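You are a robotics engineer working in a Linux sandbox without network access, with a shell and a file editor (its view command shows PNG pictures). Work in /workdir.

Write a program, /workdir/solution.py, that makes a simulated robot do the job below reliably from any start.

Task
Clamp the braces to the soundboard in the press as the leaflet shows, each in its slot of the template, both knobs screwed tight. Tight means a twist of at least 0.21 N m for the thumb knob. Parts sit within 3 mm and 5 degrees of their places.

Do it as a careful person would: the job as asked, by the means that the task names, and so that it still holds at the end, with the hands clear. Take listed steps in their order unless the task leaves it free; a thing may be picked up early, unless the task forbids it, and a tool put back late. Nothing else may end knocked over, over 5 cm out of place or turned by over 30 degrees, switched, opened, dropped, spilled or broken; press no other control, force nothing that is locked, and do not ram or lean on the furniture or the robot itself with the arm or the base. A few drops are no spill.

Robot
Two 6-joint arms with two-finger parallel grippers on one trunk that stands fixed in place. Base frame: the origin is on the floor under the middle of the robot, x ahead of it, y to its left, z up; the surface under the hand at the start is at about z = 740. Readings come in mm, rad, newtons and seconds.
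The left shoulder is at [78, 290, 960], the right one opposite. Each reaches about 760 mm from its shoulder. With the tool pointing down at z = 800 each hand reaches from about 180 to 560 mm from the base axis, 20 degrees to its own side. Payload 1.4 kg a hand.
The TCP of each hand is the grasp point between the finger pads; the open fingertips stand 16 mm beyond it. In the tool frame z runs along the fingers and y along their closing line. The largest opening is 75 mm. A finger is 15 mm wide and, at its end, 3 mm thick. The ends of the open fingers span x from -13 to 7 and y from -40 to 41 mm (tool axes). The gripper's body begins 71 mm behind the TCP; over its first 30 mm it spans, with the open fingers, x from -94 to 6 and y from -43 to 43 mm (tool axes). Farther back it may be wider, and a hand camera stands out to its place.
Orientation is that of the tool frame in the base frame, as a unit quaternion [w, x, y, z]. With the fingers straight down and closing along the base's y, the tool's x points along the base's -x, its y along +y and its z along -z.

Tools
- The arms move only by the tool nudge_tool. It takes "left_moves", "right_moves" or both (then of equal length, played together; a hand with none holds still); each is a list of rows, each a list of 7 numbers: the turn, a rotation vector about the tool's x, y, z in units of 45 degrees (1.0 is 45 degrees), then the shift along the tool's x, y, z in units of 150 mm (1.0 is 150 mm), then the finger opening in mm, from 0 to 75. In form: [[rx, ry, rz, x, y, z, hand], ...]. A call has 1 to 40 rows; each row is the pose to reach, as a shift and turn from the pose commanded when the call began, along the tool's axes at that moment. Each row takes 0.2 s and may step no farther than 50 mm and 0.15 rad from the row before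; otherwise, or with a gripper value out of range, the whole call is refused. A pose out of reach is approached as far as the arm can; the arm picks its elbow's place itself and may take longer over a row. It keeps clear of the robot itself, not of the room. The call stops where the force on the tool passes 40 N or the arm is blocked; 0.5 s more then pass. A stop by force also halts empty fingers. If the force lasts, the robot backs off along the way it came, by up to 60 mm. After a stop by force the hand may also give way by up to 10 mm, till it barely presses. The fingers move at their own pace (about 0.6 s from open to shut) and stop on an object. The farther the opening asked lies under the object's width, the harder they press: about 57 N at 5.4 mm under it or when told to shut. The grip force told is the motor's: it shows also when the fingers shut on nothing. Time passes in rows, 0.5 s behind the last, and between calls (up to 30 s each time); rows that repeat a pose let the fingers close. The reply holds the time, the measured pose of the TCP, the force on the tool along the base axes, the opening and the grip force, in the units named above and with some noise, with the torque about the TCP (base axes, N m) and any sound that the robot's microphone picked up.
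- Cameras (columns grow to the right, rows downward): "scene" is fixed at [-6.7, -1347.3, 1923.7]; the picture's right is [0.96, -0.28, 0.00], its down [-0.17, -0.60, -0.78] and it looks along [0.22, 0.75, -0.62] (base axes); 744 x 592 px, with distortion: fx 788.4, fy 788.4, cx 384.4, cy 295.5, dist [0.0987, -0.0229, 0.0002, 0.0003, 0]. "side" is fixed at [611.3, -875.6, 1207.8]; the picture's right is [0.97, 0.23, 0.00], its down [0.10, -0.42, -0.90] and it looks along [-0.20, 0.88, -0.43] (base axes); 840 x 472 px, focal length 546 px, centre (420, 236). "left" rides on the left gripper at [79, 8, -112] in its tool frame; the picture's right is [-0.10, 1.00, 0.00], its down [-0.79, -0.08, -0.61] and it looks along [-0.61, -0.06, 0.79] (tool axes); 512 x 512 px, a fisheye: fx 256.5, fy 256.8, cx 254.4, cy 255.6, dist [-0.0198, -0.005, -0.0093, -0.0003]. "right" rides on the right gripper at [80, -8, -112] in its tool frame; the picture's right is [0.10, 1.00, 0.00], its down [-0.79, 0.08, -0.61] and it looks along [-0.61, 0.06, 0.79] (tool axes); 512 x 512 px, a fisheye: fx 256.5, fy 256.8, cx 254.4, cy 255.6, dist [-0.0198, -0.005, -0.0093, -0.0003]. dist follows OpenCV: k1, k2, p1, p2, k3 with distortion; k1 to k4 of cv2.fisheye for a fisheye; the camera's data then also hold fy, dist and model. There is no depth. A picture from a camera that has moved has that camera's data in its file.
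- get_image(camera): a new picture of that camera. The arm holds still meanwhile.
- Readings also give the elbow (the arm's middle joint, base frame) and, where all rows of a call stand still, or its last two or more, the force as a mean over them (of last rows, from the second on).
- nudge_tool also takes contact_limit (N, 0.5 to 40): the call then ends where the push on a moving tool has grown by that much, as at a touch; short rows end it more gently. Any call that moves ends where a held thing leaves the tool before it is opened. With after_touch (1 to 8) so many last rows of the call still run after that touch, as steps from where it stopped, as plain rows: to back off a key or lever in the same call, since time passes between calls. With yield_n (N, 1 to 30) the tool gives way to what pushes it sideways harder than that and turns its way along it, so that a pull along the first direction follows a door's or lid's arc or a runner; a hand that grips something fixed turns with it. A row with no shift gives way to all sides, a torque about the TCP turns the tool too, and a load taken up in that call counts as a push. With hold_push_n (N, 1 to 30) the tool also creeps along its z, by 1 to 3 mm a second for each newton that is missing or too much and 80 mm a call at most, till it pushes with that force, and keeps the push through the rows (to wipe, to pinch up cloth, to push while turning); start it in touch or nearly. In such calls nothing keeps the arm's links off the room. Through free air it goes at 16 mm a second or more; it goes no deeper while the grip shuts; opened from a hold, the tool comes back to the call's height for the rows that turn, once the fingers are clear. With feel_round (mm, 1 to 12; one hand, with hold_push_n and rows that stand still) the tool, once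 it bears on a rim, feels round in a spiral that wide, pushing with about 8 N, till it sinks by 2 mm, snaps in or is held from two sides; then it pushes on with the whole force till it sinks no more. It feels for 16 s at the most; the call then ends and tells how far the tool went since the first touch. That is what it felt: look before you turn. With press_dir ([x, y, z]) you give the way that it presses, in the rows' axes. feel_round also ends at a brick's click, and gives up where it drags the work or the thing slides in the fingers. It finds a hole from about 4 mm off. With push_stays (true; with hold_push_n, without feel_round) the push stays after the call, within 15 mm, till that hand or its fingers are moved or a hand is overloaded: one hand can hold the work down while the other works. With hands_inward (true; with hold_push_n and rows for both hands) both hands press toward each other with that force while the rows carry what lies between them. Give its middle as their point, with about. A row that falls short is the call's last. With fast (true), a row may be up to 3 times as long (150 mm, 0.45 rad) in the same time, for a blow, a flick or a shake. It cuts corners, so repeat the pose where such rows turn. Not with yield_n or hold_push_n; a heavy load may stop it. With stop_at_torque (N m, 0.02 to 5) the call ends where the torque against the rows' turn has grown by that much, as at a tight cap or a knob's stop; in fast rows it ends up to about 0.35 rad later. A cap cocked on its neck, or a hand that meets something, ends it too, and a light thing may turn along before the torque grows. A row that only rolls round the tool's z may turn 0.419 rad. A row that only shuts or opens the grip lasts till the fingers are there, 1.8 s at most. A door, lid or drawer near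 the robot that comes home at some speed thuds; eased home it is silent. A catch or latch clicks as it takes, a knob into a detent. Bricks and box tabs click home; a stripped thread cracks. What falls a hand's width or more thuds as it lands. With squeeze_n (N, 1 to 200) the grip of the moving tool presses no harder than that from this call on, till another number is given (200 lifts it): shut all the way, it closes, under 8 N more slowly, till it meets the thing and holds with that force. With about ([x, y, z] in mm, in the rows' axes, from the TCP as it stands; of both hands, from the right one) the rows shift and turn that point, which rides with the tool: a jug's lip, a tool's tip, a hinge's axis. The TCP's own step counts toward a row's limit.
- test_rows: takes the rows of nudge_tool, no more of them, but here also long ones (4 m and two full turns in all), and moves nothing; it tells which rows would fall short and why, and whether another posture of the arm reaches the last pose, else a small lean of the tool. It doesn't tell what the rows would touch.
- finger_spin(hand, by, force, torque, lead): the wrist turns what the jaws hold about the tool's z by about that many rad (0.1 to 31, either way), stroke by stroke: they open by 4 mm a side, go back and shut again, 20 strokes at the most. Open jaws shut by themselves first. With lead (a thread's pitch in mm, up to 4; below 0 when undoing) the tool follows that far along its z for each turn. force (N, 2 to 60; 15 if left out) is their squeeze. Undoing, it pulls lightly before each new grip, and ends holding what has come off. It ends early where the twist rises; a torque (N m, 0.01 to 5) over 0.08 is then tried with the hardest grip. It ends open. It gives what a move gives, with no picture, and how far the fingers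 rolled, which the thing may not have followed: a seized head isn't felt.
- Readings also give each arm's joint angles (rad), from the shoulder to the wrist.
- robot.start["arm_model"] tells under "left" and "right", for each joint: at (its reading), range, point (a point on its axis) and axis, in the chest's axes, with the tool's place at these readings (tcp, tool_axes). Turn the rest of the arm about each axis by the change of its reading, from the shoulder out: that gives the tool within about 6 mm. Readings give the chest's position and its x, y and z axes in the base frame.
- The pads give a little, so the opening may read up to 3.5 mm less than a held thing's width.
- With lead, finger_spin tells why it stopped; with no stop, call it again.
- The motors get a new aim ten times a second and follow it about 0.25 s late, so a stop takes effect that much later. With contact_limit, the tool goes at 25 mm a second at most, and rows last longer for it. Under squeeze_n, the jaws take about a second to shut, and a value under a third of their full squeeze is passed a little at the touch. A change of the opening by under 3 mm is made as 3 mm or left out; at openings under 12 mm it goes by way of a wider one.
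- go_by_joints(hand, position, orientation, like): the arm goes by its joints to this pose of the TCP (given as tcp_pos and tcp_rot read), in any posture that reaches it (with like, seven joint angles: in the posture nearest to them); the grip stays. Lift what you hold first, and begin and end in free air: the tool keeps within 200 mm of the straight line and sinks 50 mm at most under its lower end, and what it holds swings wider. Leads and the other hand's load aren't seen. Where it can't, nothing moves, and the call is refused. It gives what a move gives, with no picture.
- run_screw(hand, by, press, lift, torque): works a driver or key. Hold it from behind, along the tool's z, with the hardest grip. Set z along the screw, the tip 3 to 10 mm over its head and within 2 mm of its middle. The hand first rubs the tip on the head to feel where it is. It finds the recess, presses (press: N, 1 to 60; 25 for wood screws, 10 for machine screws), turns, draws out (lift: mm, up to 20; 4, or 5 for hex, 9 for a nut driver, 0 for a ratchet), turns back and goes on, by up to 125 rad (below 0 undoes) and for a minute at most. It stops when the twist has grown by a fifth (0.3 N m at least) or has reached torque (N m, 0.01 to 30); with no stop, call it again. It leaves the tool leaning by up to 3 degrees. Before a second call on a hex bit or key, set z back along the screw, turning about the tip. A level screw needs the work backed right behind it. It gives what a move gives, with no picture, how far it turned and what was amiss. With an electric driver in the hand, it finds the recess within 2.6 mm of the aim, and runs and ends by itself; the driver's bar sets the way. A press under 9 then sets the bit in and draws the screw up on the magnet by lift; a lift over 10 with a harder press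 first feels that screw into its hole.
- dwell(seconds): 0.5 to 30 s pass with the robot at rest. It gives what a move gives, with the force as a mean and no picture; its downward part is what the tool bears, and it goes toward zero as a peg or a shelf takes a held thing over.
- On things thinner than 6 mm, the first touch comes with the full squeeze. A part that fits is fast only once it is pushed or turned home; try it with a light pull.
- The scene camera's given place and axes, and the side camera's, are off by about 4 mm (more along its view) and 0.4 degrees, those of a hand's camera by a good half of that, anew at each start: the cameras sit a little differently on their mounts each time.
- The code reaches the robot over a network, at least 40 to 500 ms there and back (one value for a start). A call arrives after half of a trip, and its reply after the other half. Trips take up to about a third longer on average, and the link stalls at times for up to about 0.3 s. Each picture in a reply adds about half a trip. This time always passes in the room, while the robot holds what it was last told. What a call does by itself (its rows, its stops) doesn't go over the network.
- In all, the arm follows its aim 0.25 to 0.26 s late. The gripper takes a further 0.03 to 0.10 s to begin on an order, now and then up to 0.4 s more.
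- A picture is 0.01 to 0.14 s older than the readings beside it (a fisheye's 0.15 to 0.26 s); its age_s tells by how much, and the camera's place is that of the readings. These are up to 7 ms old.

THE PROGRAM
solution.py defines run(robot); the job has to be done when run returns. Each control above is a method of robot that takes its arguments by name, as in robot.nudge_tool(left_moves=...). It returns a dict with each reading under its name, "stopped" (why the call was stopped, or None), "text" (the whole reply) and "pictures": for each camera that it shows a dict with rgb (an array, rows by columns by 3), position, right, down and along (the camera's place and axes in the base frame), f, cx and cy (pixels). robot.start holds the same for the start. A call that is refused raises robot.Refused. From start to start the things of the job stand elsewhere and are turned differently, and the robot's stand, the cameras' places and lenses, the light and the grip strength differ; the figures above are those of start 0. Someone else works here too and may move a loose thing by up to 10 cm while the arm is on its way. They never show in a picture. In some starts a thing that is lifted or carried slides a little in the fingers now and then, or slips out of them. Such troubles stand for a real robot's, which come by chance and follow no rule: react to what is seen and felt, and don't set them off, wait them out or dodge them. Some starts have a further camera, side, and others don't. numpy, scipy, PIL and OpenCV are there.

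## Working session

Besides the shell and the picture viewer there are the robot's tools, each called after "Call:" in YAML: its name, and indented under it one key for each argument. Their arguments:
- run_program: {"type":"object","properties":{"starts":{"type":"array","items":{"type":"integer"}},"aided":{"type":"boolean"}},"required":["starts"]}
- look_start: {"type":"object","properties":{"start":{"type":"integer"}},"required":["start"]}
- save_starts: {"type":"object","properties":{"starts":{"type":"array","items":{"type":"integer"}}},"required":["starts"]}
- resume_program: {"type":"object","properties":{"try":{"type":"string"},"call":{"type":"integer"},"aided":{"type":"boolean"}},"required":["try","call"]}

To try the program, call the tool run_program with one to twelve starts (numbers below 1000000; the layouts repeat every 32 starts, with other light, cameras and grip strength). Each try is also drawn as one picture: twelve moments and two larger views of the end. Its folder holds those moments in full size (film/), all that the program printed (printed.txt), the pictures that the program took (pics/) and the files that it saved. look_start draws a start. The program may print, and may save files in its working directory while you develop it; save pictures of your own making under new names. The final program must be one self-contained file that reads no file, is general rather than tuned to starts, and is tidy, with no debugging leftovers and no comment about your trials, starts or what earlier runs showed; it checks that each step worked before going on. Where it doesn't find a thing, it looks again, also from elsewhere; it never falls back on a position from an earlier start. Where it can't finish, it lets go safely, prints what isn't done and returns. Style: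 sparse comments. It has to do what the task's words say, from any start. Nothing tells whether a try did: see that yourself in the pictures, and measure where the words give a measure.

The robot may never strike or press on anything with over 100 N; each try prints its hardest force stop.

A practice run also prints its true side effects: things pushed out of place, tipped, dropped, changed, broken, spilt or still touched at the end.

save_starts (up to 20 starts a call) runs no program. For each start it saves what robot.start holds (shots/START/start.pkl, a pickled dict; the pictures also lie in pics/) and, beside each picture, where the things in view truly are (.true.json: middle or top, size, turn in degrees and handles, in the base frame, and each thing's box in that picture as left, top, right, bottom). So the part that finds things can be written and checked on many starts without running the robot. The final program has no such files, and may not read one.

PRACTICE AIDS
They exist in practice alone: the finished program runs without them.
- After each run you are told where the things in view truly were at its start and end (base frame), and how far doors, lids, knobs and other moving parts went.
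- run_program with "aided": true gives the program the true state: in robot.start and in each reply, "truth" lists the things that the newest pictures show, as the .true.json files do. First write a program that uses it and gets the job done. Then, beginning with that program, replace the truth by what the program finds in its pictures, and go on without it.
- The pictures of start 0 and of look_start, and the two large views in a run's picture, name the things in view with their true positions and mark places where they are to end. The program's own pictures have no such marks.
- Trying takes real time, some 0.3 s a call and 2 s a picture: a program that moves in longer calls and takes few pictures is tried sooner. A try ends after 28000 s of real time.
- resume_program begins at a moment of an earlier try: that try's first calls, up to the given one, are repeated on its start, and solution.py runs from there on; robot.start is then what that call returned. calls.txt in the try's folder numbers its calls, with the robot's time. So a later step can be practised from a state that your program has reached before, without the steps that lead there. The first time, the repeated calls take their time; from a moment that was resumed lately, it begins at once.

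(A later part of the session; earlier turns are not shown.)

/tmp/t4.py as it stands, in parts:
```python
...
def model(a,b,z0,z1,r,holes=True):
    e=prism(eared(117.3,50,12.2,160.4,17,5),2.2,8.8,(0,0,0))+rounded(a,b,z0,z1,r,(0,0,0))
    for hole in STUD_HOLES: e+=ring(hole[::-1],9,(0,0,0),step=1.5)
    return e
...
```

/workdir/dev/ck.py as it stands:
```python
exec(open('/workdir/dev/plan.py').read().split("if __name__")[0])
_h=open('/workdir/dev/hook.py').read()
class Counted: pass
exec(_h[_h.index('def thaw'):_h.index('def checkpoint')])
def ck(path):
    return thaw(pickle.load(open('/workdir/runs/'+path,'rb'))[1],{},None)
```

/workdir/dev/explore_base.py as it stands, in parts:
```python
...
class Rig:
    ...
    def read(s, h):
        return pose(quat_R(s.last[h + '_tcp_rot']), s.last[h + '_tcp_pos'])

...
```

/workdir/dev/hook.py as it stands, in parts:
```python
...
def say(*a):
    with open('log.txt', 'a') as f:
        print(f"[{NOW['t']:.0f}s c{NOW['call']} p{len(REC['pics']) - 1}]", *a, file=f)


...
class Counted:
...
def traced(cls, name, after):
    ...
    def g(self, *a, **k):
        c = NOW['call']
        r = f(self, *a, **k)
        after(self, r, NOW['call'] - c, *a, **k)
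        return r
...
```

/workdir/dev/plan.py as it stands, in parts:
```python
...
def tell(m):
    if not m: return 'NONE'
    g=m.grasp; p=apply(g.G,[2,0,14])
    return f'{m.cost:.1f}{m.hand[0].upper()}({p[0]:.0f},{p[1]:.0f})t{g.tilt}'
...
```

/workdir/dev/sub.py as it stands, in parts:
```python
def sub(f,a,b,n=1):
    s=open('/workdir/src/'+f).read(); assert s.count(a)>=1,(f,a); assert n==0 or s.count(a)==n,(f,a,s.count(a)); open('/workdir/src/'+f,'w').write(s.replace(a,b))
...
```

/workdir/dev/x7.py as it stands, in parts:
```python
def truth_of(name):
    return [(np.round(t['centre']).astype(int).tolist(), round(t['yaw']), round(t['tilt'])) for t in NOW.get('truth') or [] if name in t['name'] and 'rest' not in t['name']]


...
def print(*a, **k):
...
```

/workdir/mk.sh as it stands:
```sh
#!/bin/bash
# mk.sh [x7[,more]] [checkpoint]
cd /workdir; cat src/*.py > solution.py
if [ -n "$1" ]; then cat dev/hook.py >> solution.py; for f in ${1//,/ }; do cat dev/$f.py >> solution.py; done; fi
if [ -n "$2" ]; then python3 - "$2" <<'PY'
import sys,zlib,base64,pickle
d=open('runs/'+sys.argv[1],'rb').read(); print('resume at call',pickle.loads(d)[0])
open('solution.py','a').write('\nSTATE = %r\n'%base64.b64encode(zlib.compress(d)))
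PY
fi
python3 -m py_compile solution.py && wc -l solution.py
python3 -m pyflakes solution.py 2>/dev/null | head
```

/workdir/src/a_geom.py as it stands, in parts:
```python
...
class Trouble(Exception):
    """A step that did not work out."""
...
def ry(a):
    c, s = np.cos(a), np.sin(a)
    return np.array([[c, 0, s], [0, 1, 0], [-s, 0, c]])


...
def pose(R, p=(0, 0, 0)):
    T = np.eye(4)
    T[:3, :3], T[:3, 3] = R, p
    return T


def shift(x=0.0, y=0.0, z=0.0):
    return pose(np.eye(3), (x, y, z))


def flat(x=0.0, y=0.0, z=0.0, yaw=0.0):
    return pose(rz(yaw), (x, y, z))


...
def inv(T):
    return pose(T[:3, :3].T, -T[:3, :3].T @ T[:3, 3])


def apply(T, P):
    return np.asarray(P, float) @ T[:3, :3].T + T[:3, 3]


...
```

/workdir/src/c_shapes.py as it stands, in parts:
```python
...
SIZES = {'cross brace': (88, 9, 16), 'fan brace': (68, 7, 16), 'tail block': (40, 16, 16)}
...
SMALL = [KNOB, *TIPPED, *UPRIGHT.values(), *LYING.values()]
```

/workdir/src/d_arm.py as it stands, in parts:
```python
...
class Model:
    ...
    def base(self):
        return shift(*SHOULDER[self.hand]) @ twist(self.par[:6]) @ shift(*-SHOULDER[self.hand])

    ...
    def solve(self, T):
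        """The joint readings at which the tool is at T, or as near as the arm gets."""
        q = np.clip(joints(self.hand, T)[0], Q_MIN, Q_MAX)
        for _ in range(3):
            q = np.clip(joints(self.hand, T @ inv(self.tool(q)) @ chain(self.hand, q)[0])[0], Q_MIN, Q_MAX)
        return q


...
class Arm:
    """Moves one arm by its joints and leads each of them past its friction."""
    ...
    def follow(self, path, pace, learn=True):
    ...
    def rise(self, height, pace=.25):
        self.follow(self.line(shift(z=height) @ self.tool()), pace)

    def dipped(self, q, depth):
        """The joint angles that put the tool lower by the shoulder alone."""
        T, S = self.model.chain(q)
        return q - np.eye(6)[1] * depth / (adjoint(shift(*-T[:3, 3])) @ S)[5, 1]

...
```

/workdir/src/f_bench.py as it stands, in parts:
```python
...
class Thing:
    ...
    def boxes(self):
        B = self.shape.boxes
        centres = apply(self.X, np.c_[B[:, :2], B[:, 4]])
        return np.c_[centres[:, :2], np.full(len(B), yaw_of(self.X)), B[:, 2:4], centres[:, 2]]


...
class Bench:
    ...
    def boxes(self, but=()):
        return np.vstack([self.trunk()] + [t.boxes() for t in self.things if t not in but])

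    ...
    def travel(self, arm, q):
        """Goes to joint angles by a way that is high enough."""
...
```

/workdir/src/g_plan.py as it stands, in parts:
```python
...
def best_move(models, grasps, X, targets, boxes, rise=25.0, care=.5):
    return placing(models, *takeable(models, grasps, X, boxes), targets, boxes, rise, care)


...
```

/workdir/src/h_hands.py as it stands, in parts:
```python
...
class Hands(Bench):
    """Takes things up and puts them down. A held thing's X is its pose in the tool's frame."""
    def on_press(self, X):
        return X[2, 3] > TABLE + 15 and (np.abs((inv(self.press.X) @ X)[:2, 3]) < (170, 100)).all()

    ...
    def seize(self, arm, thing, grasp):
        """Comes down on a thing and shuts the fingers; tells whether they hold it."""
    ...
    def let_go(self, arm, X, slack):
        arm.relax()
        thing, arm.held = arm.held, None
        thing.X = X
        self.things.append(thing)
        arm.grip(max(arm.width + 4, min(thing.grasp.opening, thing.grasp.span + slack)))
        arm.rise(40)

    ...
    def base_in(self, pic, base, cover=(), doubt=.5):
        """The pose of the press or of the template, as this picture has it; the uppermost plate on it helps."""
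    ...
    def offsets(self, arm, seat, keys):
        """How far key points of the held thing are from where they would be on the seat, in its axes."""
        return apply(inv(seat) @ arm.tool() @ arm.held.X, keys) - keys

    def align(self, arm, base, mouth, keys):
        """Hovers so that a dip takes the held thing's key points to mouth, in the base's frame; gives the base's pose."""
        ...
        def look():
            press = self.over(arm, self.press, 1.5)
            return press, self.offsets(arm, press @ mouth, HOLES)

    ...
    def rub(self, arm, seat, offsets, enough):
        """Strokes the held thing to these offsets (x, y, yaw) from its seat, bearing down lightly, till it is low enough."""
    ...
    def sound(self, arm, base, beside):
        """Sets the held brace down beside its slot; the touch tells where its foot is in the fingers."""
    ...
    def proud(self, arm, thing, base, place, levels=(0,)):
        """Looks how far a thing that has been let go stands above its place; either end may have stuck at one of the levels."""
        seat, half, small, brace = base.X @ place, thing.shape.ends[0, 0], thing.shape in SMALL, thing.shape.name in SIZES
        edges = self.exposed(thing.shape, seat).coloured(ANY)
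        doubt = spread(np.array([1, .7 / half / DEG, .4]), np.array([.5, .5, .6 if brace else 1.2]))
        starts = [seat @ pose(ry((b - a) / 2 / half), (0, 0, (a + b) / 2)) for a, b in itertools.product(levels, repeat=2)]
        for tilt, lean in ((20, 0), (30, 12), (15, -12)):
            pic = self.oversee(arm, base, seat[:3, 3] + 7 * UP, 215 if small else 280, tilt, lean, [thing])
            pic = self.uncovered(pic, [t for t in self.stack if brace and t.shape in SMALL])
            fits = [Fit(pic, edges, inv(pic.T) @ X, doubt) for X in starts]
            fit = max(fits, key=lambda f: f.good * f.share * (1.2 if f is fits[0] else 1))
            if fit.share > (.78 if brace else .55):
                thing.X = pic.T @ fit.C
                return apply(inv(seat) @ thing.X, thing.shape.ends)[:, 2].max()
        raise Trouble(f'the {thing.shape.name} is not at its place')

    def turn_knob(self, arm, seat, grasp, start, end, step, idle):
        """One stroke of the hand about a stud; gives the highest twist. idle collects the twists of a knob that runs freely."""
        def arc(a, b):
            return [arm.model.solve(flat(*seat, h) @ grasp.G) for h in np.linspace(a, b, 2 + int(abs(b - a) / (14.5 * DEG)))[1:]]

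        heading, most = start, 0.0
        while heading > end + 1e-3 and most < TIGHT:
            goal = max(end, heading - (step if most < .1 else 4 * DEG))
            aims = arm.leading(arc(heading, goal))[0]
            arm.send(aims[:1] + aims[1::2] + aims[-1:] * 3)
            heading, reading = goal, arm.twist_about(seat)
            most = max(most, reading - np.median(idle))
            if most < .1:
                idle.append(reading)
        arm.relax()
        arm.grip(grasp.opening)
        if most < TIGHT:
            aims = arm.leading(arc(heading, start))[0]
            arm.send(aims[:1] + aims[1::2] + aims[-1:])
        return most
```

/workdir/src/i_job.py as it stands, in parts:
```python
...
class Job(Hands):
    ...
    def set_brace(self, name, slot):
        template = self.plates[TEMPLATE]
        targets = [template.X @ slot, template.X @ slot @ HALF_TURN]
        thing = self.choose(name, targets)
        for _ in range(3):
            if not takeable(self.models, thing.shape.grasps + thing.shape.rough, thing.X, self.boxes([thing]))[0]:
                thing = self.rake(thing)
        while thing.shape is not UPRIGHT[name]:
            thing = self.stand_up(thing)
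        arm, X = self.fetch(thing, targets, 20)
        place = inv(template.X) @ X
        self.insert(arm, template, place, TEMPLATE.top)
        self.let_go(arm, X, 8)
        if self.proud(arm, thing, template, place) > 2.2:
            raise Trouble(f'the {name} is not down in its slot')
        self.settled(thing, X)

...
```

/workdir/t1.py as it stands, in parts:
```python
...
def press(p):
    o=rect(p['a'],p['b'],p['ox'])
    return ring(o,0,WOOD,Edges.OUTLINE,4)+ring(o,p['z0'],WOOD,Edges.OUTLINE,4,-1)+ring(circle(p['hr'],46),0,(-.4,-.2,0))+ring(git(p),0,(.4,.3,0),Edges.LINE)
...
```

View /tmp/m478.png

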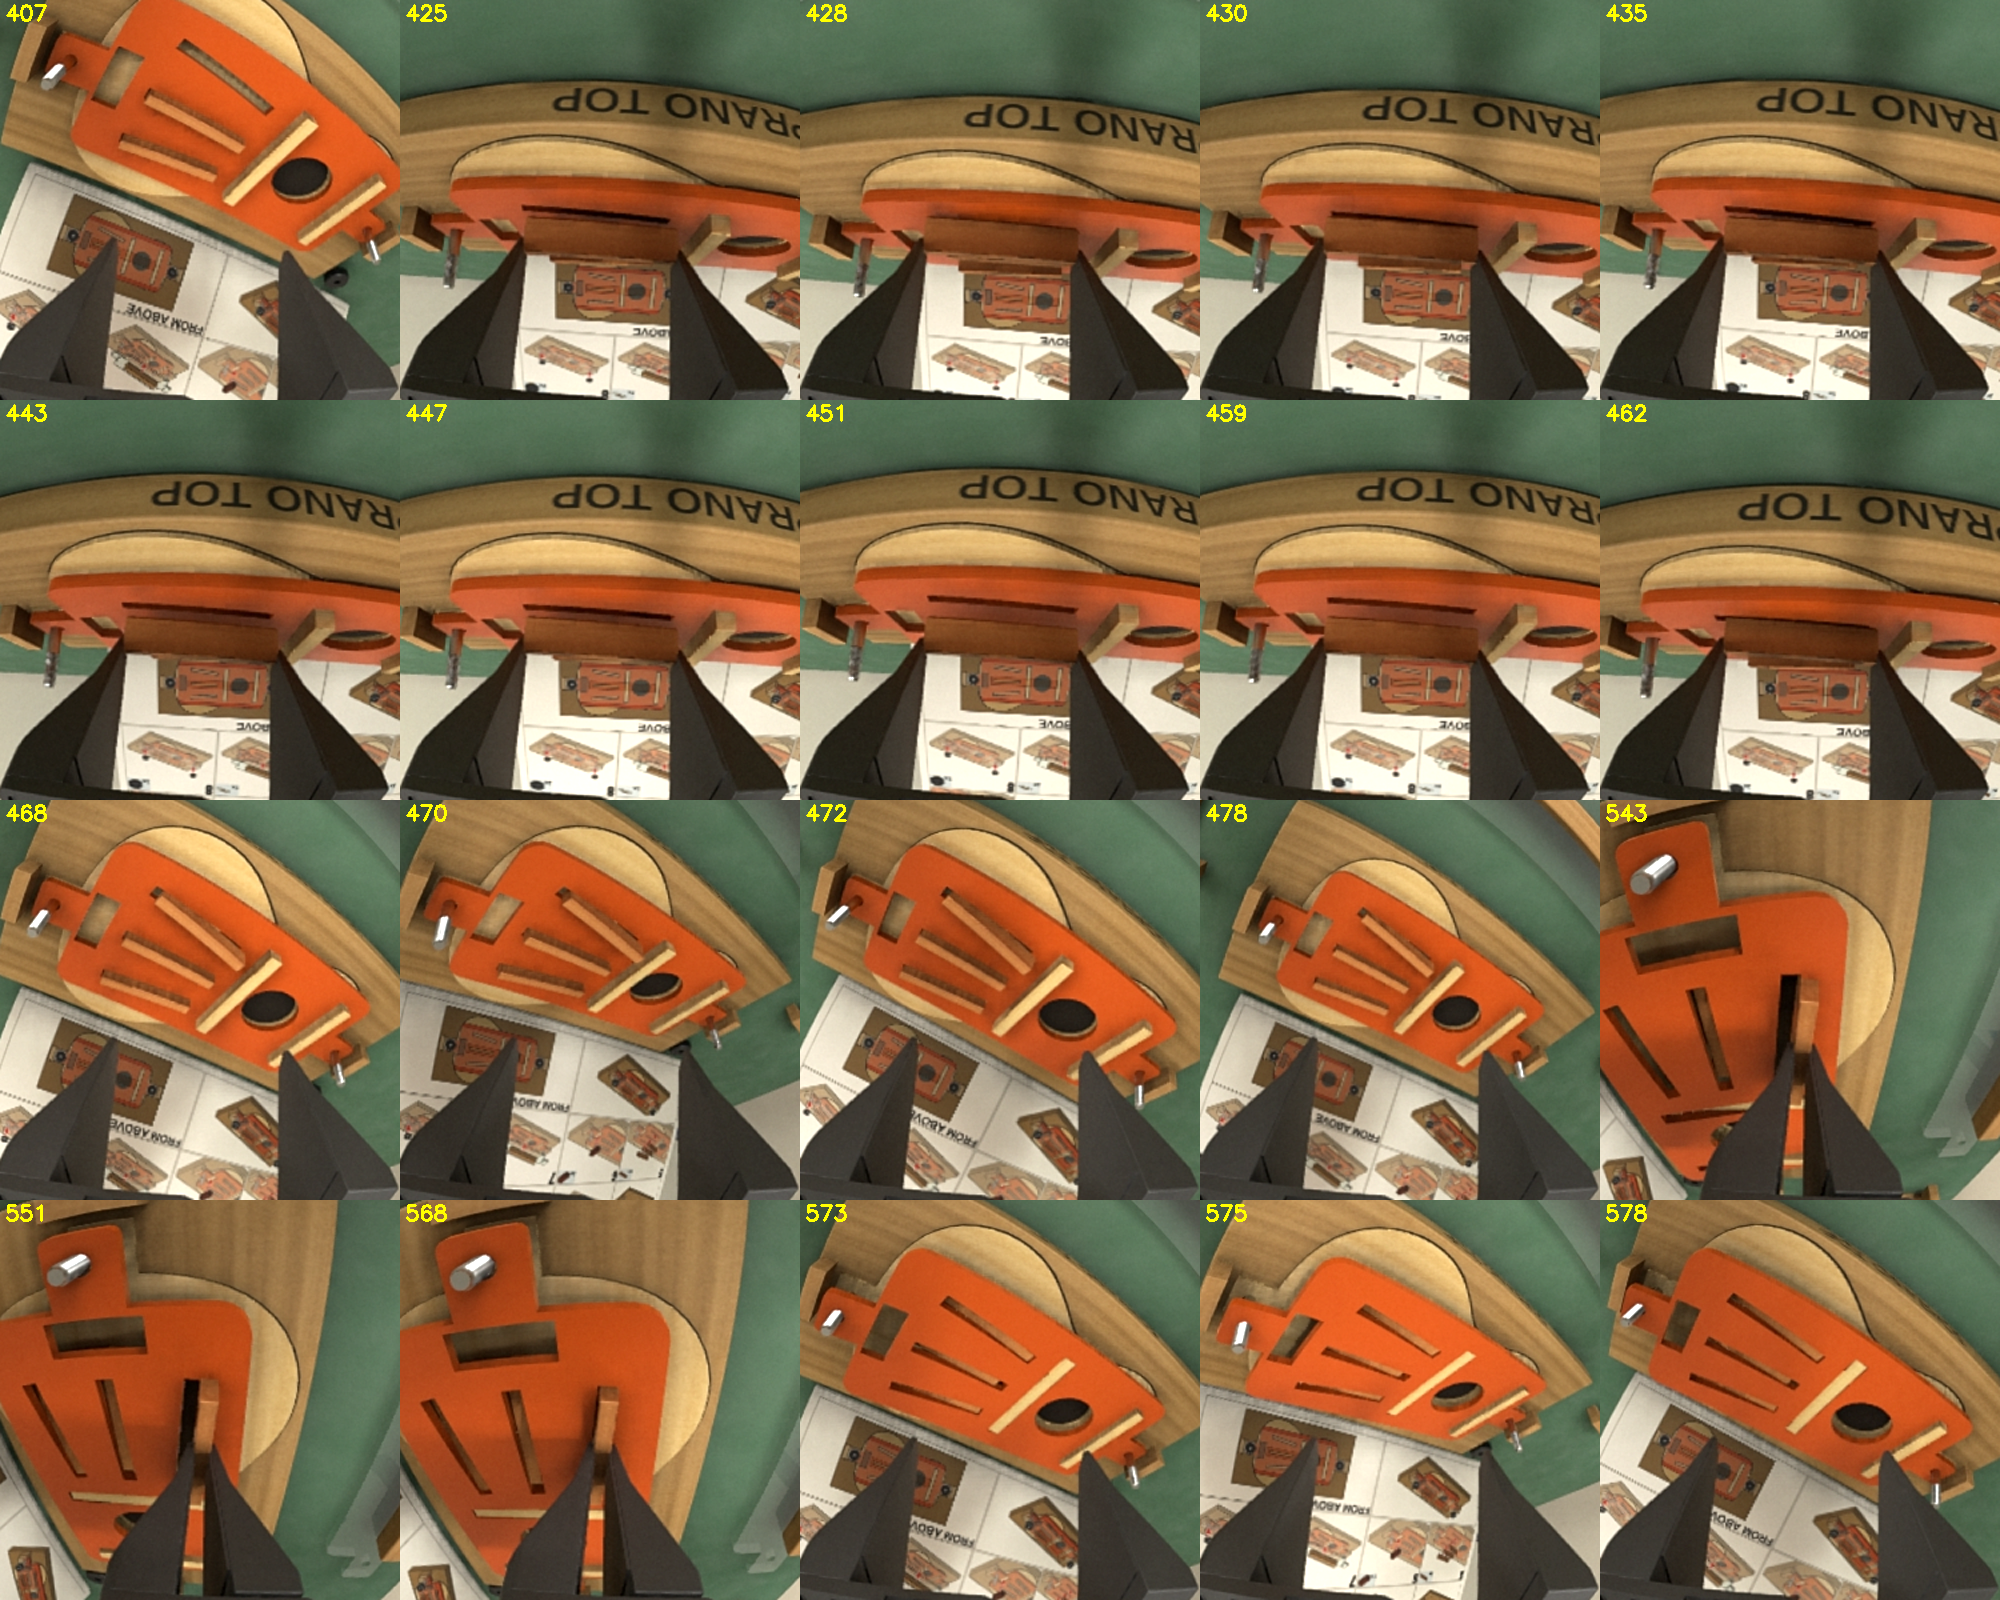

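```bash
cd /workdir && cp -r src old/src_ctx20b && python3 - <<'EOF'
exec(open('dev/sub.py').read())
sub('h_hands.py', """                return apply(inv(seat) @ thing.X, thing.shape.ends)[:, 2].max()
        raise Trouble(f'the {thing.shape.name} is not at its place')
""", """                return apply(inv(seat) @ thing.X, thing.shape.ends)[:, 2].max()
        if brace:
            return np.inf
        raise Trouble(f'the {thing.shape.name} is not at its place')

    def coax(self, thing, base, place):
        \"\"\"Squeezes a brace that has stayed askew on its slot into line and rubs it in; tells how proud it then stands.\"\"\"
        seat, sides = base.X @ place, [g for g in thing.shape.grasps if abs(g.G[1, 1]) > .9]
        move = best_move(self.models, sides, shift(z=4) @ seat, [seat], self.boxes([thing]), 20, 1.0)
        if not move:
            return np.inf
        arm = self.arm(move.hand)
        arm.opening = move.grasp.opening
        self.travel(arm, arm.model.solve(shift(z=36) @ seat @ move.grasp.G))
        seen = self.base_in(arm.look(), base) @ place
        thing.X = shift(z=4) @ seen
        if self.seize(arm, thing, move.grasp):
            self.rub(arm, seen, np.outer([-4, 4, -7, 7, 0], (1, 0, 0)), .6)
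            self.let_go(arm, seat, 8)
        else:
            arm.rise(40)
        return self.proud(arm, thing, base, place)
""")
sub('i_job.py', """        if self.proud(arm, thing, template, place) > 2.2:
""", """        if self.proud(arm, thing, template, place) > 2.2 and self.coax(thing, template, place) > 2.2:
""")
EOF
cat > dev/x19.py <<'EOF'

SKIP, LAST = (5, 9), 11
_insert, T0 = Hands.insert, time.time()


def insert_(self, arm, base, place, depth):
    thing = arm.held
    if getattr(self, 'spoiled', None) == self.done:
        return _insert(self, arm, base, place, depth)
    self.spoiled = self.done
    seed = int(abs(self.press.origin[0, 3]) * 100)
    half, kind, way = SIZES[thing.shape.name][0] / 2, (self.done + seed) % 3, 1 - 2 * ((seed // 3 + self.done) % 2)
    mouth = shift(z=depth) @ place
    self.travel(arm, arm.model.solve(base.X @ shift(z=9) @ mouth @ inv(thing.X)))
    self.sound(arm, base, mouth @ shift(y=6 * np.sign(apply(inv(place), (0, 60, 0))[1])))
    pitched, aside, side = [(1, 1.5, 0), (1, 6, 0), (0, 3, 1.5)][kind]
    off = shift(way * 3, side) @ shift(-way * half) @ flat(yaw=aside / 2 / half) @ pose(ry(-way * pitched * depth / 2 / half)) @ shift(way * half)
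    seat = self.align(arm, base, mouth @ off, thing.shape.ends) @ place @ off
    arm.follow([arm.dipped(arm.q, self.offsets(arm, seat, thing.shape.ends)[:, 2].mean() + 3 - depth * (1 - pitched))], .2, False)
    say('SPOIL', thing.shape.name, kind, way, 'span', thing.grasp.span, 'tilt', thing.grasp.tilt)


Hands.insert = insert_
traced(Hands, 'coax', lambda self, r, n, thing, *a: say('COAX', thing.shape.name, round(r, 1), 'calls', n, 'tilt', thing.grasp.tilt, truth_of('orange')))
_seize2 = Hands.seize


def seize2(self, arm, thing, grasp):
    on = self.on_press(thing.X) and thing.shape in SMALL
    r = _seize2(self, arm, thing, grasp)
    if on:
        say('   seize on press', r, round(arm.width, 1), arm.hand)
    return r


Hands.seize = seize2
_attempt = Job.attempt


def attempt_(self, step, args=()):
    return time.time() - T0 < 720 and _attempt(self, step, args)


Job.attempt = attempt_
_recover = Job.recover


def recover_(self, trial):
    if time.time() - T0 > 720:
        raise SystemError('late')
    _recover(self, trial)


Job.recover = recover_
_set = Job.set_brace


def set_(self, name, slot):
    if time.time() - T0 > 760:
        raise SystemError('late')
    _set(self, name, slot)


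Job.set_brace = set_
EOF
./mk.sh x7,x19; grep -n "^SIZES\|^SLOTS" -A2 src/c_shapes.py | cut -c1-200; python3 - <<'EOF'
exec(open('/workdir/dev/ck.py').read())
import glob
for path in [p[5:] for p in sorted(glob.glob('runs/064_*/ck_11.pkl'))]:
    b = ck(path); out=[]
    for thing in b.stack[2:]:
        seat, sides = thing.X, [g for g in thing.shape.grasps if abs(g.G[1, 1]) > .9]
        out.append(tell(best_move(b.models, sides, shift(z=4) @ seat, [seat], b.boxes([thing]), 20, 1.0)))
    print(path, b.press.X[:2,3].round(), out)
EOF
```

```text
2553 solution.py
104:SLOTS = {'cross brace': [flat(88, 0, 0, 90 * DEG), flat(10, 0, 0, 90 * DEG)],
105-         'fan brace': [flat(-45, -34, 0, 7 * DEG), flat(-45, 0), flat(-45, 34, 0, -7 * DEG)],
106-         'tail block': [flat(-100, 0, 0, 90 * DEG)]}
107:SIZES = {'cross brace': (88, 9, 16), 'fan brace': (68, 7, 16), 'tail block': (40, 16, 16)}
108-
109-
Traceback (most recent call last):
  File "<stdin>", line 7, in <module>
  File "/workdir/src/f_bench.py", line 53, in boxes
    return np.vstack([self.trunk()] + [t.boxes() for t in self.things if t not in but])
                      ~~~~~~~~~~^^
  File "/workdir/src/f_bench.py", line 50, in trunk
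    return PLINTH + np.array([0, 0, 0, 10, 10, 10]) * min(4, sum(arm.balks for arm in self.arms.values()))
                                                             ~~~^^^^^^^^^^^^^^^^^^^^^^^^^^^^^^^^^^^^^^^^^
  File "/workdir/src/f_bench.py", line 50, in <genexpr>
    return PLINTH + np.array([0, 0, 0, 10, 10, 10]) * min(4, sum(arm.balks for arm in self.arms.values()))
                                                                 ^^^^^^^^^
AttributeError: 'Arm' object has no attribute 'balks'
```

```bash
cd /workdir && python3 - <<'EOF'
exec(open('/workdir/dev/ck.py').read())
import glob
Arm.balks = 0
for path in [p[5:] for p in sorted(glob.glob('runs/064_*/ck_11.pkl')) + glob.glob('runs/063_start395/ck_11.pkl')+ glob.glob('runs/063_start392/ck_11.pkl')]:
    b = ck(path); out=[]
    for thing in b.stack[2:]:
        seat, sides = thing.X, [g for g in thing.shape.grasps if abs(g.G[1, 1]) > .9]
        out.append(tell(best_move(b.models, sides, shift(z=4) @ seat, [seat], b.boxes([thing]), 20, 1.0)))
    print(path, b.press.X[:2,3].round(), *out)
EOF
```

```text
064_start416/ck_11.pkl [484.  93.] 0.3L(0,0)t10 0.5L(0,0)t15 1.7L(-10,0)t20 1.0L(10,0)t15 0.6L(0,0)t10 1.0R(3,0)t25
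064_start418/ck_11.pkl [481.  43.] 0.4L(0,0)t15 0.6L(0,0)t20 2.4L(-10,0)t25 1.5L(-10,0)t20 0.9R(10,0)t15 0.7R(-3,0)t20
064_start419/ck_11.pkl [ 535. -117.] 1.4R(0,0)t30 0.9R(0,0)t25 6.7R(-10,0)t-15 1.0R(0,0)t-5 0.5R(0,0)t10 0.6R(3,0)t15
064_start422/ck_11.pkl [534.  42.] 0.8L(0,0)t20 1.2L(0,0)t25 8.0L(0,0)t40 4.4L(20,0)t-20 1.8R(-10,0)t25 1.1R(6,0)t25
064_start423/ck_11.pkl [485. -53.] 0.8L(0,0)t20 0.7R(0,0)t20 1.1R(0,0)t-5 0.7R(0,0)t-5 0.4R(0,0)t10 0.4R(3,0)t15
064_start424/ck_11.pkl [569.  -9.] 1.5L(0,0)t30 2.4L(15,0)t35 NONE 6.4R(20,0)t-20 2.4R(-10,0)t25 1.2R(6,0)t25
064_start426/ck_11.pkl [478.  88.] 0.3L(0,0)t10 0.5L(0,0)t15 1.7L(10,0)t20 1.0L(0,0)t15 0.6L(0,0)t10 0.8R(6,0)t20
064_start427/ck_11.pkl [635.  31.] 2.4L(15,0)t35 3.5L(15,0)t40 NONE NONE NONE 3.0R(6,0)t40
064_start432/ck_11.pkl [534.  -2.] 0.9L(0,0)t25 1.6L(0,0)t30 NONE 2.3R(10,0)t-15 1.3R(-10,0)t20 0.9R(6,0)t20
064_start433/ck_11.pkl [584. -23.] 2.0L(15,0)t30 2.5R(15,0)t35 NONE 7.1R(-20,0)t-20 2.5R(-10,0)t25 1.3R(6,0)t25
064_start434/ck_11.pkl [592.  38.] 1.5L(0,0)t30 2.2L(-15,0)t35 NONE NONE 5.1R(20,0)t35 2.0R(6,0)t35
064_start456/ck_11.pkl [571.  -9.] 1.5L(0,0)t30 2.4L(15,0)t35 NONE 7.2R(-20,0)t-20 2.5R(-10,0)t25 1.3R(6,0)t25
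063_start395/ck_11.pkl [635.  30.] 2.4L(15,0)t35 3.6L(15,0)t40 NONE NONE NONE 3.0R(6,0)t40
063_start392/ck_11.pkl [571. -12.] 1.5L(0,0)t30 2.4R(15,0)t35 NONE 6.3R(20,0)t-20 2.3R(-10,0)t25 1.2R(6,0)t25
```

Call:
run_program:
  starts: [478,470,475,461,476,464]
  aided: true

```text
start 478: the program ran to its end; ended at 487 s after 272 calls; force stops 0; side effects: none; picture: runs/068_start478/film.png
truly, at the start (base frame, mm): spruce soundboard middle [414.0, 291.0, 765.0], turned 178.0 degrees; orange template middle [477.0, -272.0, 767.0], turned -177.0 degrees; cross brace middle [746.0, -471.0, 748.0], turned 154.0 degrees; cross brace middle [547.0, -535.0, 748.0], turned 30.0 degrees; tail block middle [287.0, -292.0, 748.0], turned -31.0 degrees; fan brace middle [442.0, -529.0, 748.0], turned 73.0 degrees; fan brace middle [297.0, -518.0, 748.0], turned 82.0 degrees; fan brace middle [686.0, -346.0, 748.0], turned 123.0 degrees; clear caul middle [335.0, -12.0, 757.0], turned -91.0 degrees; thumb knob middle [620.0, 190.0, 748.0], turned -5.0 degrees; thumb knob middle [463.0, 508.0, 748.0], turned 45.0 degrees; brace holder middle [454.0, -402.0, 743.0], turned -90.0 degrees; press base middle [535.0, -10.0, 774.0], turned -90.0 degrees; soundboard rest middle [399.0, 292.0, 752.0], turned -92.0 degrees; template rest middle [462.0, -273.0, 752.0], turned -87.0 degrees
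truly, at the end (base frame, mm): spruce soundboard middle [535.0, -11.0, 765.0], turned -90.0 degrees; orange template middle [536.0, -10.0, 770.0], turned -90.0 degrees; cross brace middle [746.0, -471.0, 748.0], turned 154.0 degrees; cross brace middle [540.0, 1.0, 778.0], turned 0.0 degrees; tail block middle [287.0, -292.0, 748.0], turned -31.0 degrees; fan brace middle [442.0, -529.0, 748.0], turned 73.0 degrees; fan brace middle [297.0, -518.0, 748.0], turned 82.0 degrees; fan brace middle [686.0, -346.0, 748.0], turned 123.0 degrees; clear caul middle [335.0, -12.0, 757.0], turned -91.0 degrees; thumb knob middle [620.0, 190.0, 748.0], turned -5.0 degrees; thumb knob middle [463.0, 508.0, 748.0], turned 45.0 degrees; press base middle [535.0, -10.0, 774.0], turned -90.0 degrees; leaflet middle [752.0, 60.0, 873.0], turned -91.0 degrees; soundboard rest middle [400.0, 293.0, 752.0], turned -93.0 degrees; template rest middle [462.0, -273.0, 752.0], turned -87.0 degrees
left: ['cross brace 2'] real 796

start 470: the program ran to its end; ended at 508 s after 301 calls; force stops 0; side effects: none; picture: runs/068_start470/film.png
truly, at the start (base frame, mm): spruce soundboard middle [469.0, 363.0, 765.0], turned -177.0 degrees; orange template middle [469.0, -213.0, 767.0], turned 180.0 degrees; cross brace middle [360.0, -331.0, 752.0], turned 0.0 degrees; cross brace middle [310.0, -481.0, 748.0], turned -128.0 degrees; tail block middle [286.0, -163.0, 748.0], turned -173.0 degrees; fan brace middle [478.0, -298.0, 748.0], turned -170.0 degrees; fan brace middle [483.0, -463.0, 748.0], turned 29.0 degrees; fan brace middle [705.0, -389.0, 748.0], turned 52.0 degrees; clear caul middle [367.0, 46.0, 757.0], turned -88.0 degrees; thumb knob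 middle [391.0, 519.0, 748.0], turned -140.0 degrees; thumb knob middle [701.0, 283.0, 748.0], turned -120.0 degrees; press base middle [535.0, 40.0, 774.0], turned -90.0 degrees; brace holder middle [454.0, -352.0, 743.0], turned -90.0 degrees; soundboard rest middle [454.0, 362.0, 752.0], turned -87.0 degrees; template rest middle [454.0, -213.0, 752.0], turned -90.0 degrees
truly, at the end (base frame, mm): spruce soundboard middle [535.0, 40.0, 765.0], turned -90.0 degrees; orange template middle [535.0, 40.0, 770.0], turned -90.0 degrees; cross brace middle [365.0, 263.0, 748.0], turned -20.0 degrees; cross brace middle [310.0, -481.0, 748.0], turned -128.0 degrees; tail block middle [286.0, -163.0, 748.0], turned -173.0 degrees; fan brace middle [478.0, -298.0, 748.0], turned -170.0 degrees; fan brace middle [483.0, -463.0, 748.0], turned 29.0 degrees; fan brace middle [705.0, -389.0, 748.0], turned 52.0 degrees; clear caul middle [367.0, 46.0, 757.0], turned -88.0 degrees; thumb knob middle [391.0, 519.0, 748.0], turned -140.0 degrees; thumb knob middle [701.0, 283.0, 748.0], turned -120.0 degrees; soundboard rest middle [454.0, 362.0, 752.0], turned -87.0 degrees; press base middle [535.0, 40.0, 774.0], turned -90.0 degrees; brace holder middle [454.0, -352.0, 743.0], turned -90.0 degrees; template rest middle [454.0, -213.0, 752.0], turned -90.0 degrees
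left: ['cross brace 2'] real 778

start 475: the program ran to its end; ended at 447 s after 230 calls; force stops 0; side effects: none; picture: runs/068_start475/film.png
truly, at the start (base frame, mm): spruce soundboard middle [419.0, 333.0, 765.0], turned -178.0 degrees; orange template middle [437.0, -217.0, 767.0], turned 179.0 degrees; cross brace middle [364.0, -512.0, 748.0], turned -161.0 degrees; cross brace middle [476.0, -303.0, 748.0], turned -2.0 degrees; tail block middle [676.0, -286.0, 748.0], turned 167.0 degrees; fan brace middle [286.0, -175.0, 748.0], turned 33.0 degrees; fan brace middle [464.0, -440.0, 748.0], turned -144.0 degrees; fan brace middle [310.0, -267.0, 748.0], turned 95.0 degrees; clear caul middle [300.0, 27.0, 757.0], turned -93.0 degrees; thumb knob middle [511.0, 444.0, 748.0], turned -76.0 degrees; thumb knob middle [439.0, 486.0, 748.0], turned -94.0 degrees; brace holder middle [404.0, -352.0, 743.0], turned -90.0 degrees; press base middle [485.0, 40.0, 774.0], turned -90.0 degrees; soundboard rest middle [404.0, 333.0, 752.0], turned -88.0 degrees; template rest middle [422.0, -216.0, 752.0], turned -91.0 degrees
truly, at the end (base frame, mm): spruce soundboard middle [485.0, 40.0, 765.0], turned -90.0 degrees; orange template middle [486.0, 40.0, 770.0], turned -90.0 degrees; cross brace middle [364.0, -512.0, 748.0], turned -161.0 degrees; cross brace middle [491.0, 50.0, 778.0], turned 0.0 degrees; tail block middle [676.0, -286.0, 748.0], turned 167.0 degrees; fan brace middle [286.0, -175.0, 748.0], turned 33.0 degrees; fan brace middle [464.0, -440.0, 748.0], turned -144.0 degrees; fan brace middle [310.0, -267.0, 748.0], turned 95.0 degrees; clear caul middle [300.0, 27.0, 757.0], turned -93.0 degrees; thumb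 knob middle [511.0, 444.0, 748.0], turned -76.0 degrees; thumb knob middle [439.0, 486.0, 748.0], turned -94.0 degrees; press base middle [485.0, 40.0, 774.0], turned -90.0 degrees; brace holder middle [404.0, -352.0, 743.0], turned -90.0 degrees; leaflet middle [791.0, 15.0, 873.0], turned -94.0 degrees; soundboard rest middle [404.0, 333.0, 752.0], turned -87.0 degrees; template rest middle [422.0, -216.0, 752.0], turned -91.0 degrees
left: ['cross brace 2'] real 730

start 461: the program ran to its end; ended at 522 s after 305 calls; force stops 0; side effects: none; picture: runs/068_start461/film.png
truly, at the start (base frame, mm): spruce soundboard middle [505.0, 266.0, 765.0], turned -178.0 degrees; orange template middle [510.0, -269.0, 767.0], turned 180.0 degrees; cross brace middle [652.0, -300.0, 748.0], turned 81.0 degrees; cross brace middle [481.0, -533.0, 748.0], turned -37.0 degrees; tail block middle [355.0, -488.0, 748.0], turned -89.0 degrees; fan brace middle [715.0, -429.0, 748.0], turned -100.0 degrees; fan brace middle [517.0, -423.0, 752.0], turned 0.0 degrees; fan brace middle [712.0, -261.0, 748.0], turned -42.0 degrees; clear caul middle [389.0, -31.0, 757.0], turned -90.0 degrees; thumb knob middle [651.0, 396.0, 748.0], turned 118.0 degrees; thumb knob middle [534.0, 376.0, 748.0], turned 45.0 degrees; soundboard rest middle [490.0, 265.0, 752.0], turned -88.0 degrees; brace holder middle [504.0, -402.0, 743.0], turned -90.0 degrees; template rest middle [495.0, -268.0, 752.0], turned -90.0 degrees
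truly, at the end (base frame, mm): spruce soundboard middle [585.0, -10.0, 765.0], turned -90.0 degrees; orange template middle [585.0, -10.0, 770.0], turned -90.0 degrees; cross brace middle [652.0, -300.0, 748.0], turned 81.0 degrees; cross brace middle [398.0, -565.0, 748.0], turned -20.0 degrees; tail block middle [355.0, -488.0, 748.0], turned -89.0 degrees; fan brace middle [715.0, -429.0, 748.0], turned -100.0 degrees; fan brace middle [517.0, -423.0, 752.0], turned 0.0 degrees; fan brace middle [712.0, -261.0, 748.0], turned -42.0 degrees; clear caul middle [389.0, -31.0, 757.0], turned -90.0 degrees; thumb knob middle [651.0, 396.0, 748.0], turned 118.0 degrees; thumb knob middle [534.0, 376.0, 748.0], turned 45.0 degrees; brace holder middle [504.0, -402.0, 743.0], turned -90.0 degrees; template rest middle [495.0, -268.0, 752.0], turned -90.0 degrees; soundboard rest middle [490.0, 265.0, 752.0], turned -88.0 degrees
left: ['cross brace 2'] real 795

start 476: the program ran to its end; ended at 497 s after 297 calls; force stops 0; side effects: none; picture: runs/068_start476/film.png
truly, at the start (base frame, mm): spruce soundboard middle [432.0, 231.0, 765.0], turned 178.0 degrees; orange template middle [410.0, -319.0, 767.0], turned 180.0 degrees; cross brace middle [334.0, -587.0, 748.0], turned 111.0 degrees; cross brace middle [227.0, -542.0, 748.0], turned -100.0 degrees; tail block middle [542.0, -355.0, 748.0], turned -150.0 degrees; fan brace middle [438.0, -390.0, 748.0], turned 178.0 degrees; fan brace middle [589.0, -532.0, 748.0], turned 71.0 degrees; fan brace middle [471.0, -579.0, 748.0], turned -19.0 degrees; clear caul middle [317.0, -80.0, 757.0], turned -91.0 degrees; thumb knob middle [310.0, 381.0, 748.0], turned -27.0 degrees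; thumb knob middle [487.0, 408.0, 748.0], turned -46.0 degrees; brace holder middle [404.0, -452.0, 743.0], turned -90.0 degrees; soundboard rest middle [417.0, 232.0, 752.0], turned -92.0 degrees; press base middle [485.0, -60.0, 774.0], turned -90.0 degrees; template rest middle [395.0, -318.0, 752.0], turned -90.0 degrees
truly, at the end (base frame, mm): spruce soundboard middle [485.0, -61.0, 765.0], turned -90.0 degrees; orange template middle [486.0, -60.0, 770.0], turned -90.0 degrees; cross brace middle [486.0, -50.0, 774.0], turned 180.0 degrees; cross brace middle [278.0, -616.0, 748.0], turned -101.0 degrees; tail block middle [542.0, -355.0, 748.0], turned -150.0 degrees; fan brace middle [519.0, -98.0, 778.0], turned 97.0 degrees; fan brace middle [589.0, -532.0, 748.0], turned 71.0 degrees; fan brace middle [471.0, -579.0, 748.0], turned -19.0 degrees; clear caul middle [317.0, -80.0, 757.0], turned -91.0 degrees; thumb knob middle [487.0, 408.0, 748.0], turned -46.0 degrees; press base middle [485.0, -60.0, 774.0], turned -90.0 degrees; leaflet middle [740.0, 8.0, 873.0], turned -78.0 degrees; template rest middle [395.0, -318.0, 752.0], turned -90.0 degrees; soundboard rest middle [417.0, 232.0, 752.0], turned -92.0 degrees; brace holder middle [404.0, -452.0, 743.0], turned -90.0 degrees
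left: ['fan brace 1'] real 837

start 464: the program ran to its end; ended at 511 s after 300 calls; force stops 0; side effects: none; picture: runs/068_start464/film.png
truly, at the start (base frame, mm): spruce soundboard middle [522.0, 282.0, 765.0], turned 174.0 degrees; orange template middle [440.0, -278.0, 767.0], turned 177.0 degrees; cross brace middle [459.0, -562.0, 748.0], turned 20.0 degrees; cross brace middle [515.0, -216.0, 748.0], turned 179.0 degrees; tail block middle [646.0, -497.0, 748.0], turned 115.0 degrees; fan brace middle [456.0, -495.0, 748.0], turned -173.0 degrees; fan brace middle [749.0, -224.0, 748.0], turned 61.0 degrees; fan brace middle [368.0, -482.0, 748.0], turned 51.0 degrees; clear caul middle [337.0, -6.0, 757.0], turned -91.0 degrees; thumb knob middle [542.0, 431.0, 748.0], turned 0.0 degrees; thumb knob middle [384.0, 475.0, 748.0], turned 61.0 degrees; brace holder middle [454.0, -402.0, 743.0], turned -90.0 degrees; soundboard rest middle [507.0, 283.0, 752.0], turned -96.0 degrees; template rest middle [425.0, -277.0, 752.0], turned -93.0 degrees
truly, at the end (base frame, mm): spruce soundboard middle [535.0, -10.0, 765.0], turned -90.0 degrees; orange template middle [535.0, -10.0, 770.0], turned -90.0 degrees; cross brace middle [535.0, 0.0, 774.0], turned 0.0 degrees; cross brace middle [361.0, 289.0, 744.0], turned -161.0 degrees; tail block middle [646.0, -497.0, 748.0], turned 115.0 degrees; fan brace middle [456.0, -495.0, 748.0], turned -173.0 degrees; fan brace middle [749.0, -224.0, 748.0], turned 61.0 degrees; fan brace middle [368.0, -482.0, 748.0], turned 51.0 degrees; clear caul middle [337.0, -6.0, 757.0], turned -91.0 degrees; thumb knob middle [542.0, 431.0, 748.0], turned 0.0 degrees; thumb knob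 middle [384.0, 475.0, 748.0], turned 61.0 degrees; press base middle [535.0, -10.0, 774.0], turned -90.0 degrees; leaflet middle [810.0, 41.0, 873.0], turned -90.0 degrees; soundboard rest middle [508.0, 283.0, 752.0], turned -96.0 degrees; template rest middle [425.0, -277.0, 752.0], turned -93.0 degrees; brace holder middle [454.0, -402.0, 743.0], turned -90.0 degrees
left: ['fan brace 1'] real 742
```

```bash
cd /workdir && ./mk.sh; for f in runs/068_*/log.txt; do echo == $f; grep -E "SPOIL|COAX|on press|Trouble|Error|proud (fan|cross|tail)|left:" $f | grep -v late | cut -c1-210; done
```

```text
2242 solution.py
== runs/068_start461/log.txt
[178s c102 p25] ## Trouble: the left arm was stopped: stopped in row 8 (left hand): the held thing left the tool; the commanded pose is now the measured one
[365s c213 p59] SPOIL cross brace 2 -1 span 9.0 tilt 35
[376s c222 p62] proud cross brace inf [0.97, 0.74] [([586, 0, 778], 0, 5)]
[389s c230 p63]    seize on press True 7.7 right
[419s c244 p66] proud cross brace inf [0.98, 0.55] [([587, 1, 778], 0, 5)]
[419s c244 p66] COAX cross brace inf calls 22 tilt 40 [([586, -10, 770], -90, 0)]
[419s c244 p66] ## Trouble: the cross brace is not down in its slot
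[501s c295 p83]    seize on press True 12.2 right
[522s c305 p83] ## Error Traceback (most recent call last):
[522s c305 p83] ## Error Traceback (most recent call last):
[522s c305 p83] ## Error Traceback (most recent call last):
[522s c305 p83] ## Error Traceback (most recent call last):
[522s c305 p83] ## Error Traceback (most recent call last):
[522s c305 p83] ## Error Traceback (most recent call last):
[522s c305 p83] ## Error Traceback (most recent call last):
[522s c305 p83] ## Error Traceback (most recent call last):
[522s c305 p83] ## Error Traceback (most recent call last):
[522s c305 p83] ## left: ['cross brace 2'] real 795
== runs/068_start464/log.txt
[319s c185 p56] SPOIL cross brace 2 1 span 9.0 tilt 30
[331s c195 p59] proud cross brace inf [0.96, 0.42] [([533, 6, 778], 178, 90)]
[350s c203 p60]    seize on press False 22.8 left
[363s c213 p63] proud cross brace inf [0.96, 0.52] [([534, 3, 778], -179, 90)]
[363s c213 p63] COAX cross brace inf calls 18 tilt 30 [([536, -10, 770], -90, 0)]
[363s c213 p63] ## Trouble: the cross brace is not down in its slot
[436s c259 p80]    seize on press True 15.3 left
[510s c300 p89] proud cross brace 0.1 [0.92, 0.94] [([535, 0, 774], 0, 0)]
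[510s c300 p89] ## left: ['fan brace 1'] real 742
== runs/068_start470/log.txt
[359s c209 p64] SPOIL cross brace 1 -1 span 9.0 tilt 35
[373s c221 p67] proud cross brace inf [0.92, 0.53] [([539, 50, 778], 0, 5)]
[394s c231 p68]    seize on press True 8.1 left
[425s c246 p71] proud cross brace inf [0.95, 0.12] [([539, 50, 778], 0, 5)]
[425s c246 p71] COAX cross brace inf calls 25 tilt 25 [([536, 40, 770], -90, 0)]
[425s c246 p71] ## Trouble: the cross brace is not down in its slot
[493s c293 p88]    seize on press True 15.9 left
[508s c301 p88] ## Error Traceback (most recent call last):
[508s c301 p88] ## Error Traceback (most recent call last):
[508s c301 p88] ## Error Traceback (most recent call last):
[508s c301 p88] ## Error Traceback (most recent call last):
[508s c301 p88] ## Error Traceback (most recent call last):
[508s c301 p88] ## Error Traceback (most recent call last):
[508s c301 p88] ## Error Traceback (most recent call last):
[508s c301 p88] ## Error Traceback (most recent call last):
[508s c301 p88] ## Error Traceback (most recent call last):
[508s c301 p88] ## left: ['cross brace 2'] real 778
== runs/068_start475/log.txt
[381s c198 p64] SPOIL cross brace 2 -1 span 9.0 tilt 30
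[395s c208 p67] proud cross brace inf [0.92, 0.64] [([488, 50, 778], 0, 5)]
[414s c216 p68]    seize on press True 7.8 left
[447s c230 p71] proud cross brace inf [0.96, 0.27] [([491, 50, 778], 0, 5)]
[447s c230 p71] COAX cross brace inf calls 22 tilt 20 [([486, 40, 770], -90, 0)]
[447s c230 p71] ## Trouble: the cross brace is not down in its slot
[447s c230 p71] ## Error Traceback (most recent call last):
[447s c230 p71] ## Error Traceback (most recent call last):
[447s c230 p71] ## Error Traceback (most recent call last):
[447s c230 p71] ## Error Traceback (most recent call last):
[447s c230 p71] ## Error Traceback (most recent call last):
[447s c230 p71] ## Error Traceback (most recent call last):
[447s c230 p71] ## Error Traceback (most recent call last):
[447s c230 p71] ## Error Traceback (most recent call last):
[447s c230 p71] ## Error Traceback (most recent call last):
[447s c230 p71] ## left: ['cross brace 2'] real 730
== runs/068_start476/log.txt
[300s c177 p56] ## Trouble: the cross brace is not where it was
[361s c217 p66] SPOIL cross brace 1 -1 span 9.0 tilt 20
[373s c227 p69] proud cross brace inf [0.95, 0.52] [([487, -52, 779], -180, 36)]
[383s c234 p70]    seize on press True 7.8 right
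[407s c244 p71] proud cross brace 0.4 [0.97, 0.88] [([486, -50, 774], 180, 0)]
[407s c244 p71] COAX cross brace 0.4 calls 17 tilt 20 [([486, -60, 770], -90, 0)]
[444s c269 p78] SPOIL fan brace 2 1 span 7.0 tilt -5
[457s c278 p81] proud fan brace inf [0.98, 0.28] [([519, -102, 778], 97, 6)]
[466s c283 p82]    seize on press True 5.9 right
[496s c297 p85] proud fan brace inf [0.98, 0.17] [([519, -98, 778], 97, 7)]
[496s c297 p85] COAX fan brace inf calls 19 tilt -5 [([486, -60, 770], -90, 0)]
[496s c297 p85] ## Trouble: the fan brace is not down in its slot
[496s c297 p85] ## Error Traceback (most recent call last):
[496s c297 p85] ## Error Traceback (most recent call last):
[496s c297 p85] ## Error Traceback (most recent call last):
[496s c297 p85] ## Error Traceback (most recent call last):
[496s c297 p85] ## Error Traceback (most recent call last):
[496s c297 p85] ## Error Traceback (most recent call last):
[496s c297 p85] ## Error Traceback (most recent call last):
[496s c297 p85] ## Error Traceback (most recent call last):
[496s c297 p85] ## Error Traceback (most recent call last):
[496s c297 p85] ## left: ['fan brace 1'] real 837
== runs/068_start478/log.txt
[428s c238 p73] SPOIL cross brace 0 -1 span 9.0 tilt 30
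[444s c250 p76] proud cross brace inf [0.93, 0.7] [([538, 0, 778], 1, 5)]
[452s c255 p77]    seize on press True 7.9 right
[486s c272 p80] proud cross brace inf [0.95, 0.64] [([540, 1, 778], 0, 5)]
[486s c272 p80] COAX cross brace inf calls 22 tilt 30 [([536, -10, 770], -90, 0)]
[486s c272 p80] ## Trouble: the cross brace is not down in its slot
[486s c272 p80] ## Error Traceback (most recent call last):
[486s c272 p80] ## Error Traceback (most recent call last):
[486s c272 p80] ## Error Traceback (most recent call last):
[486s c272 p80] ## Error Traceback (most recent call last):
[486s c272 p80] ## Error Traceback (most recent call last):
[486s c272 p80] ## Error Traceback (most recent call last):
[486s c272 p80] ## Error Traceback (most recent call last):
[486s c272 p80] ## Error Traceback (most recent call last):
[486s c272 p80] ## Error Traceback (most recent call last):
[486s c272 p80] ## left: ['cross brace 2'] real 796
```

```bash
cd /workdir && python3 - <<'EOF'
import re
s = open('src/h_hands.py').read()
a, b = s.index('    def coax('), s.index('    def turn_knob(')
s = s[:a] + '''    def coax(self, thing, base, place):
        """Squeezes a brace that has stayed askew on its slot into line and slides it along; tells whether it has dropped in."""
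        seat, sides = base.X @ place, [g for g in thing.shape.grasps if abs(g.G[1, 1]) > .9]
        move = best_move(self.models, sides, shift(z=4) @ seat, [seat], self.boxes([thing]), 20, 1.0)
        for way in (-7, 14) if move else ():
            arm = self.arm(move.hand)
            arm.opening = move.grasp.opening
            self.travel(arm, arm.model.solve(shift(z=36) @ seat @ move.grasp.G))
            seen = self.base_in(arm.look(), base) @ place
            thing.X = shift(z=4) @ seen
            if not self.seize(arm, thing, move.grasp):
                break
            self.rub(arm, seen, [(way, 0, 0)] * 2, .6)
            self.let_go(arm, seat, 8)
            if self.proud(arm, thing, base, place) < 2.2:
                return True
        return False

''' + s[b:]
open('src/h_hands.py', 'w').write(s)
exec(open('dev/sub.py').read())
sub('i_job.py', "and self.coax(thing, template, place) > 2.2:", "and not self.coax(thing, template, place):")
EOF
./mk.sh; diff old/solution_final_candidate2.py solution.py; cp solution.py old/solution_final_candidate3.py
```

```text
2242 solution.py
1795a1796,1797
>         if brace:
>             return np.inf
1797a1800,1817
>     def coax(self, thing, base, place):
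>         """Squeezes a brace that has stayed askew on its slot into line and slides it along; tells whether it has dropped in."""
>         seat, sides = base.X @ place, [g for g in thing.shape.grasps if abs(g.G[1, 1]) > .9]
>         move = best_move(self.models, sides, shift(z=4) @ seat, [seat], self.boxes([thing]), 20, 1.0)
>         for way in (-7, 14) if move else ():
>             arm = self.arm(move.hand)
>             arm.opening = move.grasp.opening
>             self.travel(arm, arm.model.solve(shift(z=36) @ seat @ move.grasp.G))
>             seen = self.base_in(arm.look(), base) @ place
>             thing.X = shift(z=4) @ seen
>             if not self.seize(arm, thing, move.grasp):
>                 break
>             self.rub(arm, seen, [(way, 0, 0)] * 2, .6)
>             self.let_go(arm, seat, 8)
>             if self.proud(arm, thing, base, place) < 2.2:
>                 return True
>         return False
> 
2013c2033
<         if self.proud(arm, thing, template, place) > 2.2:
---
>         if self.proud(arm, thing, template, place) > 2.2 and not self.coax(thing, template, place):
```

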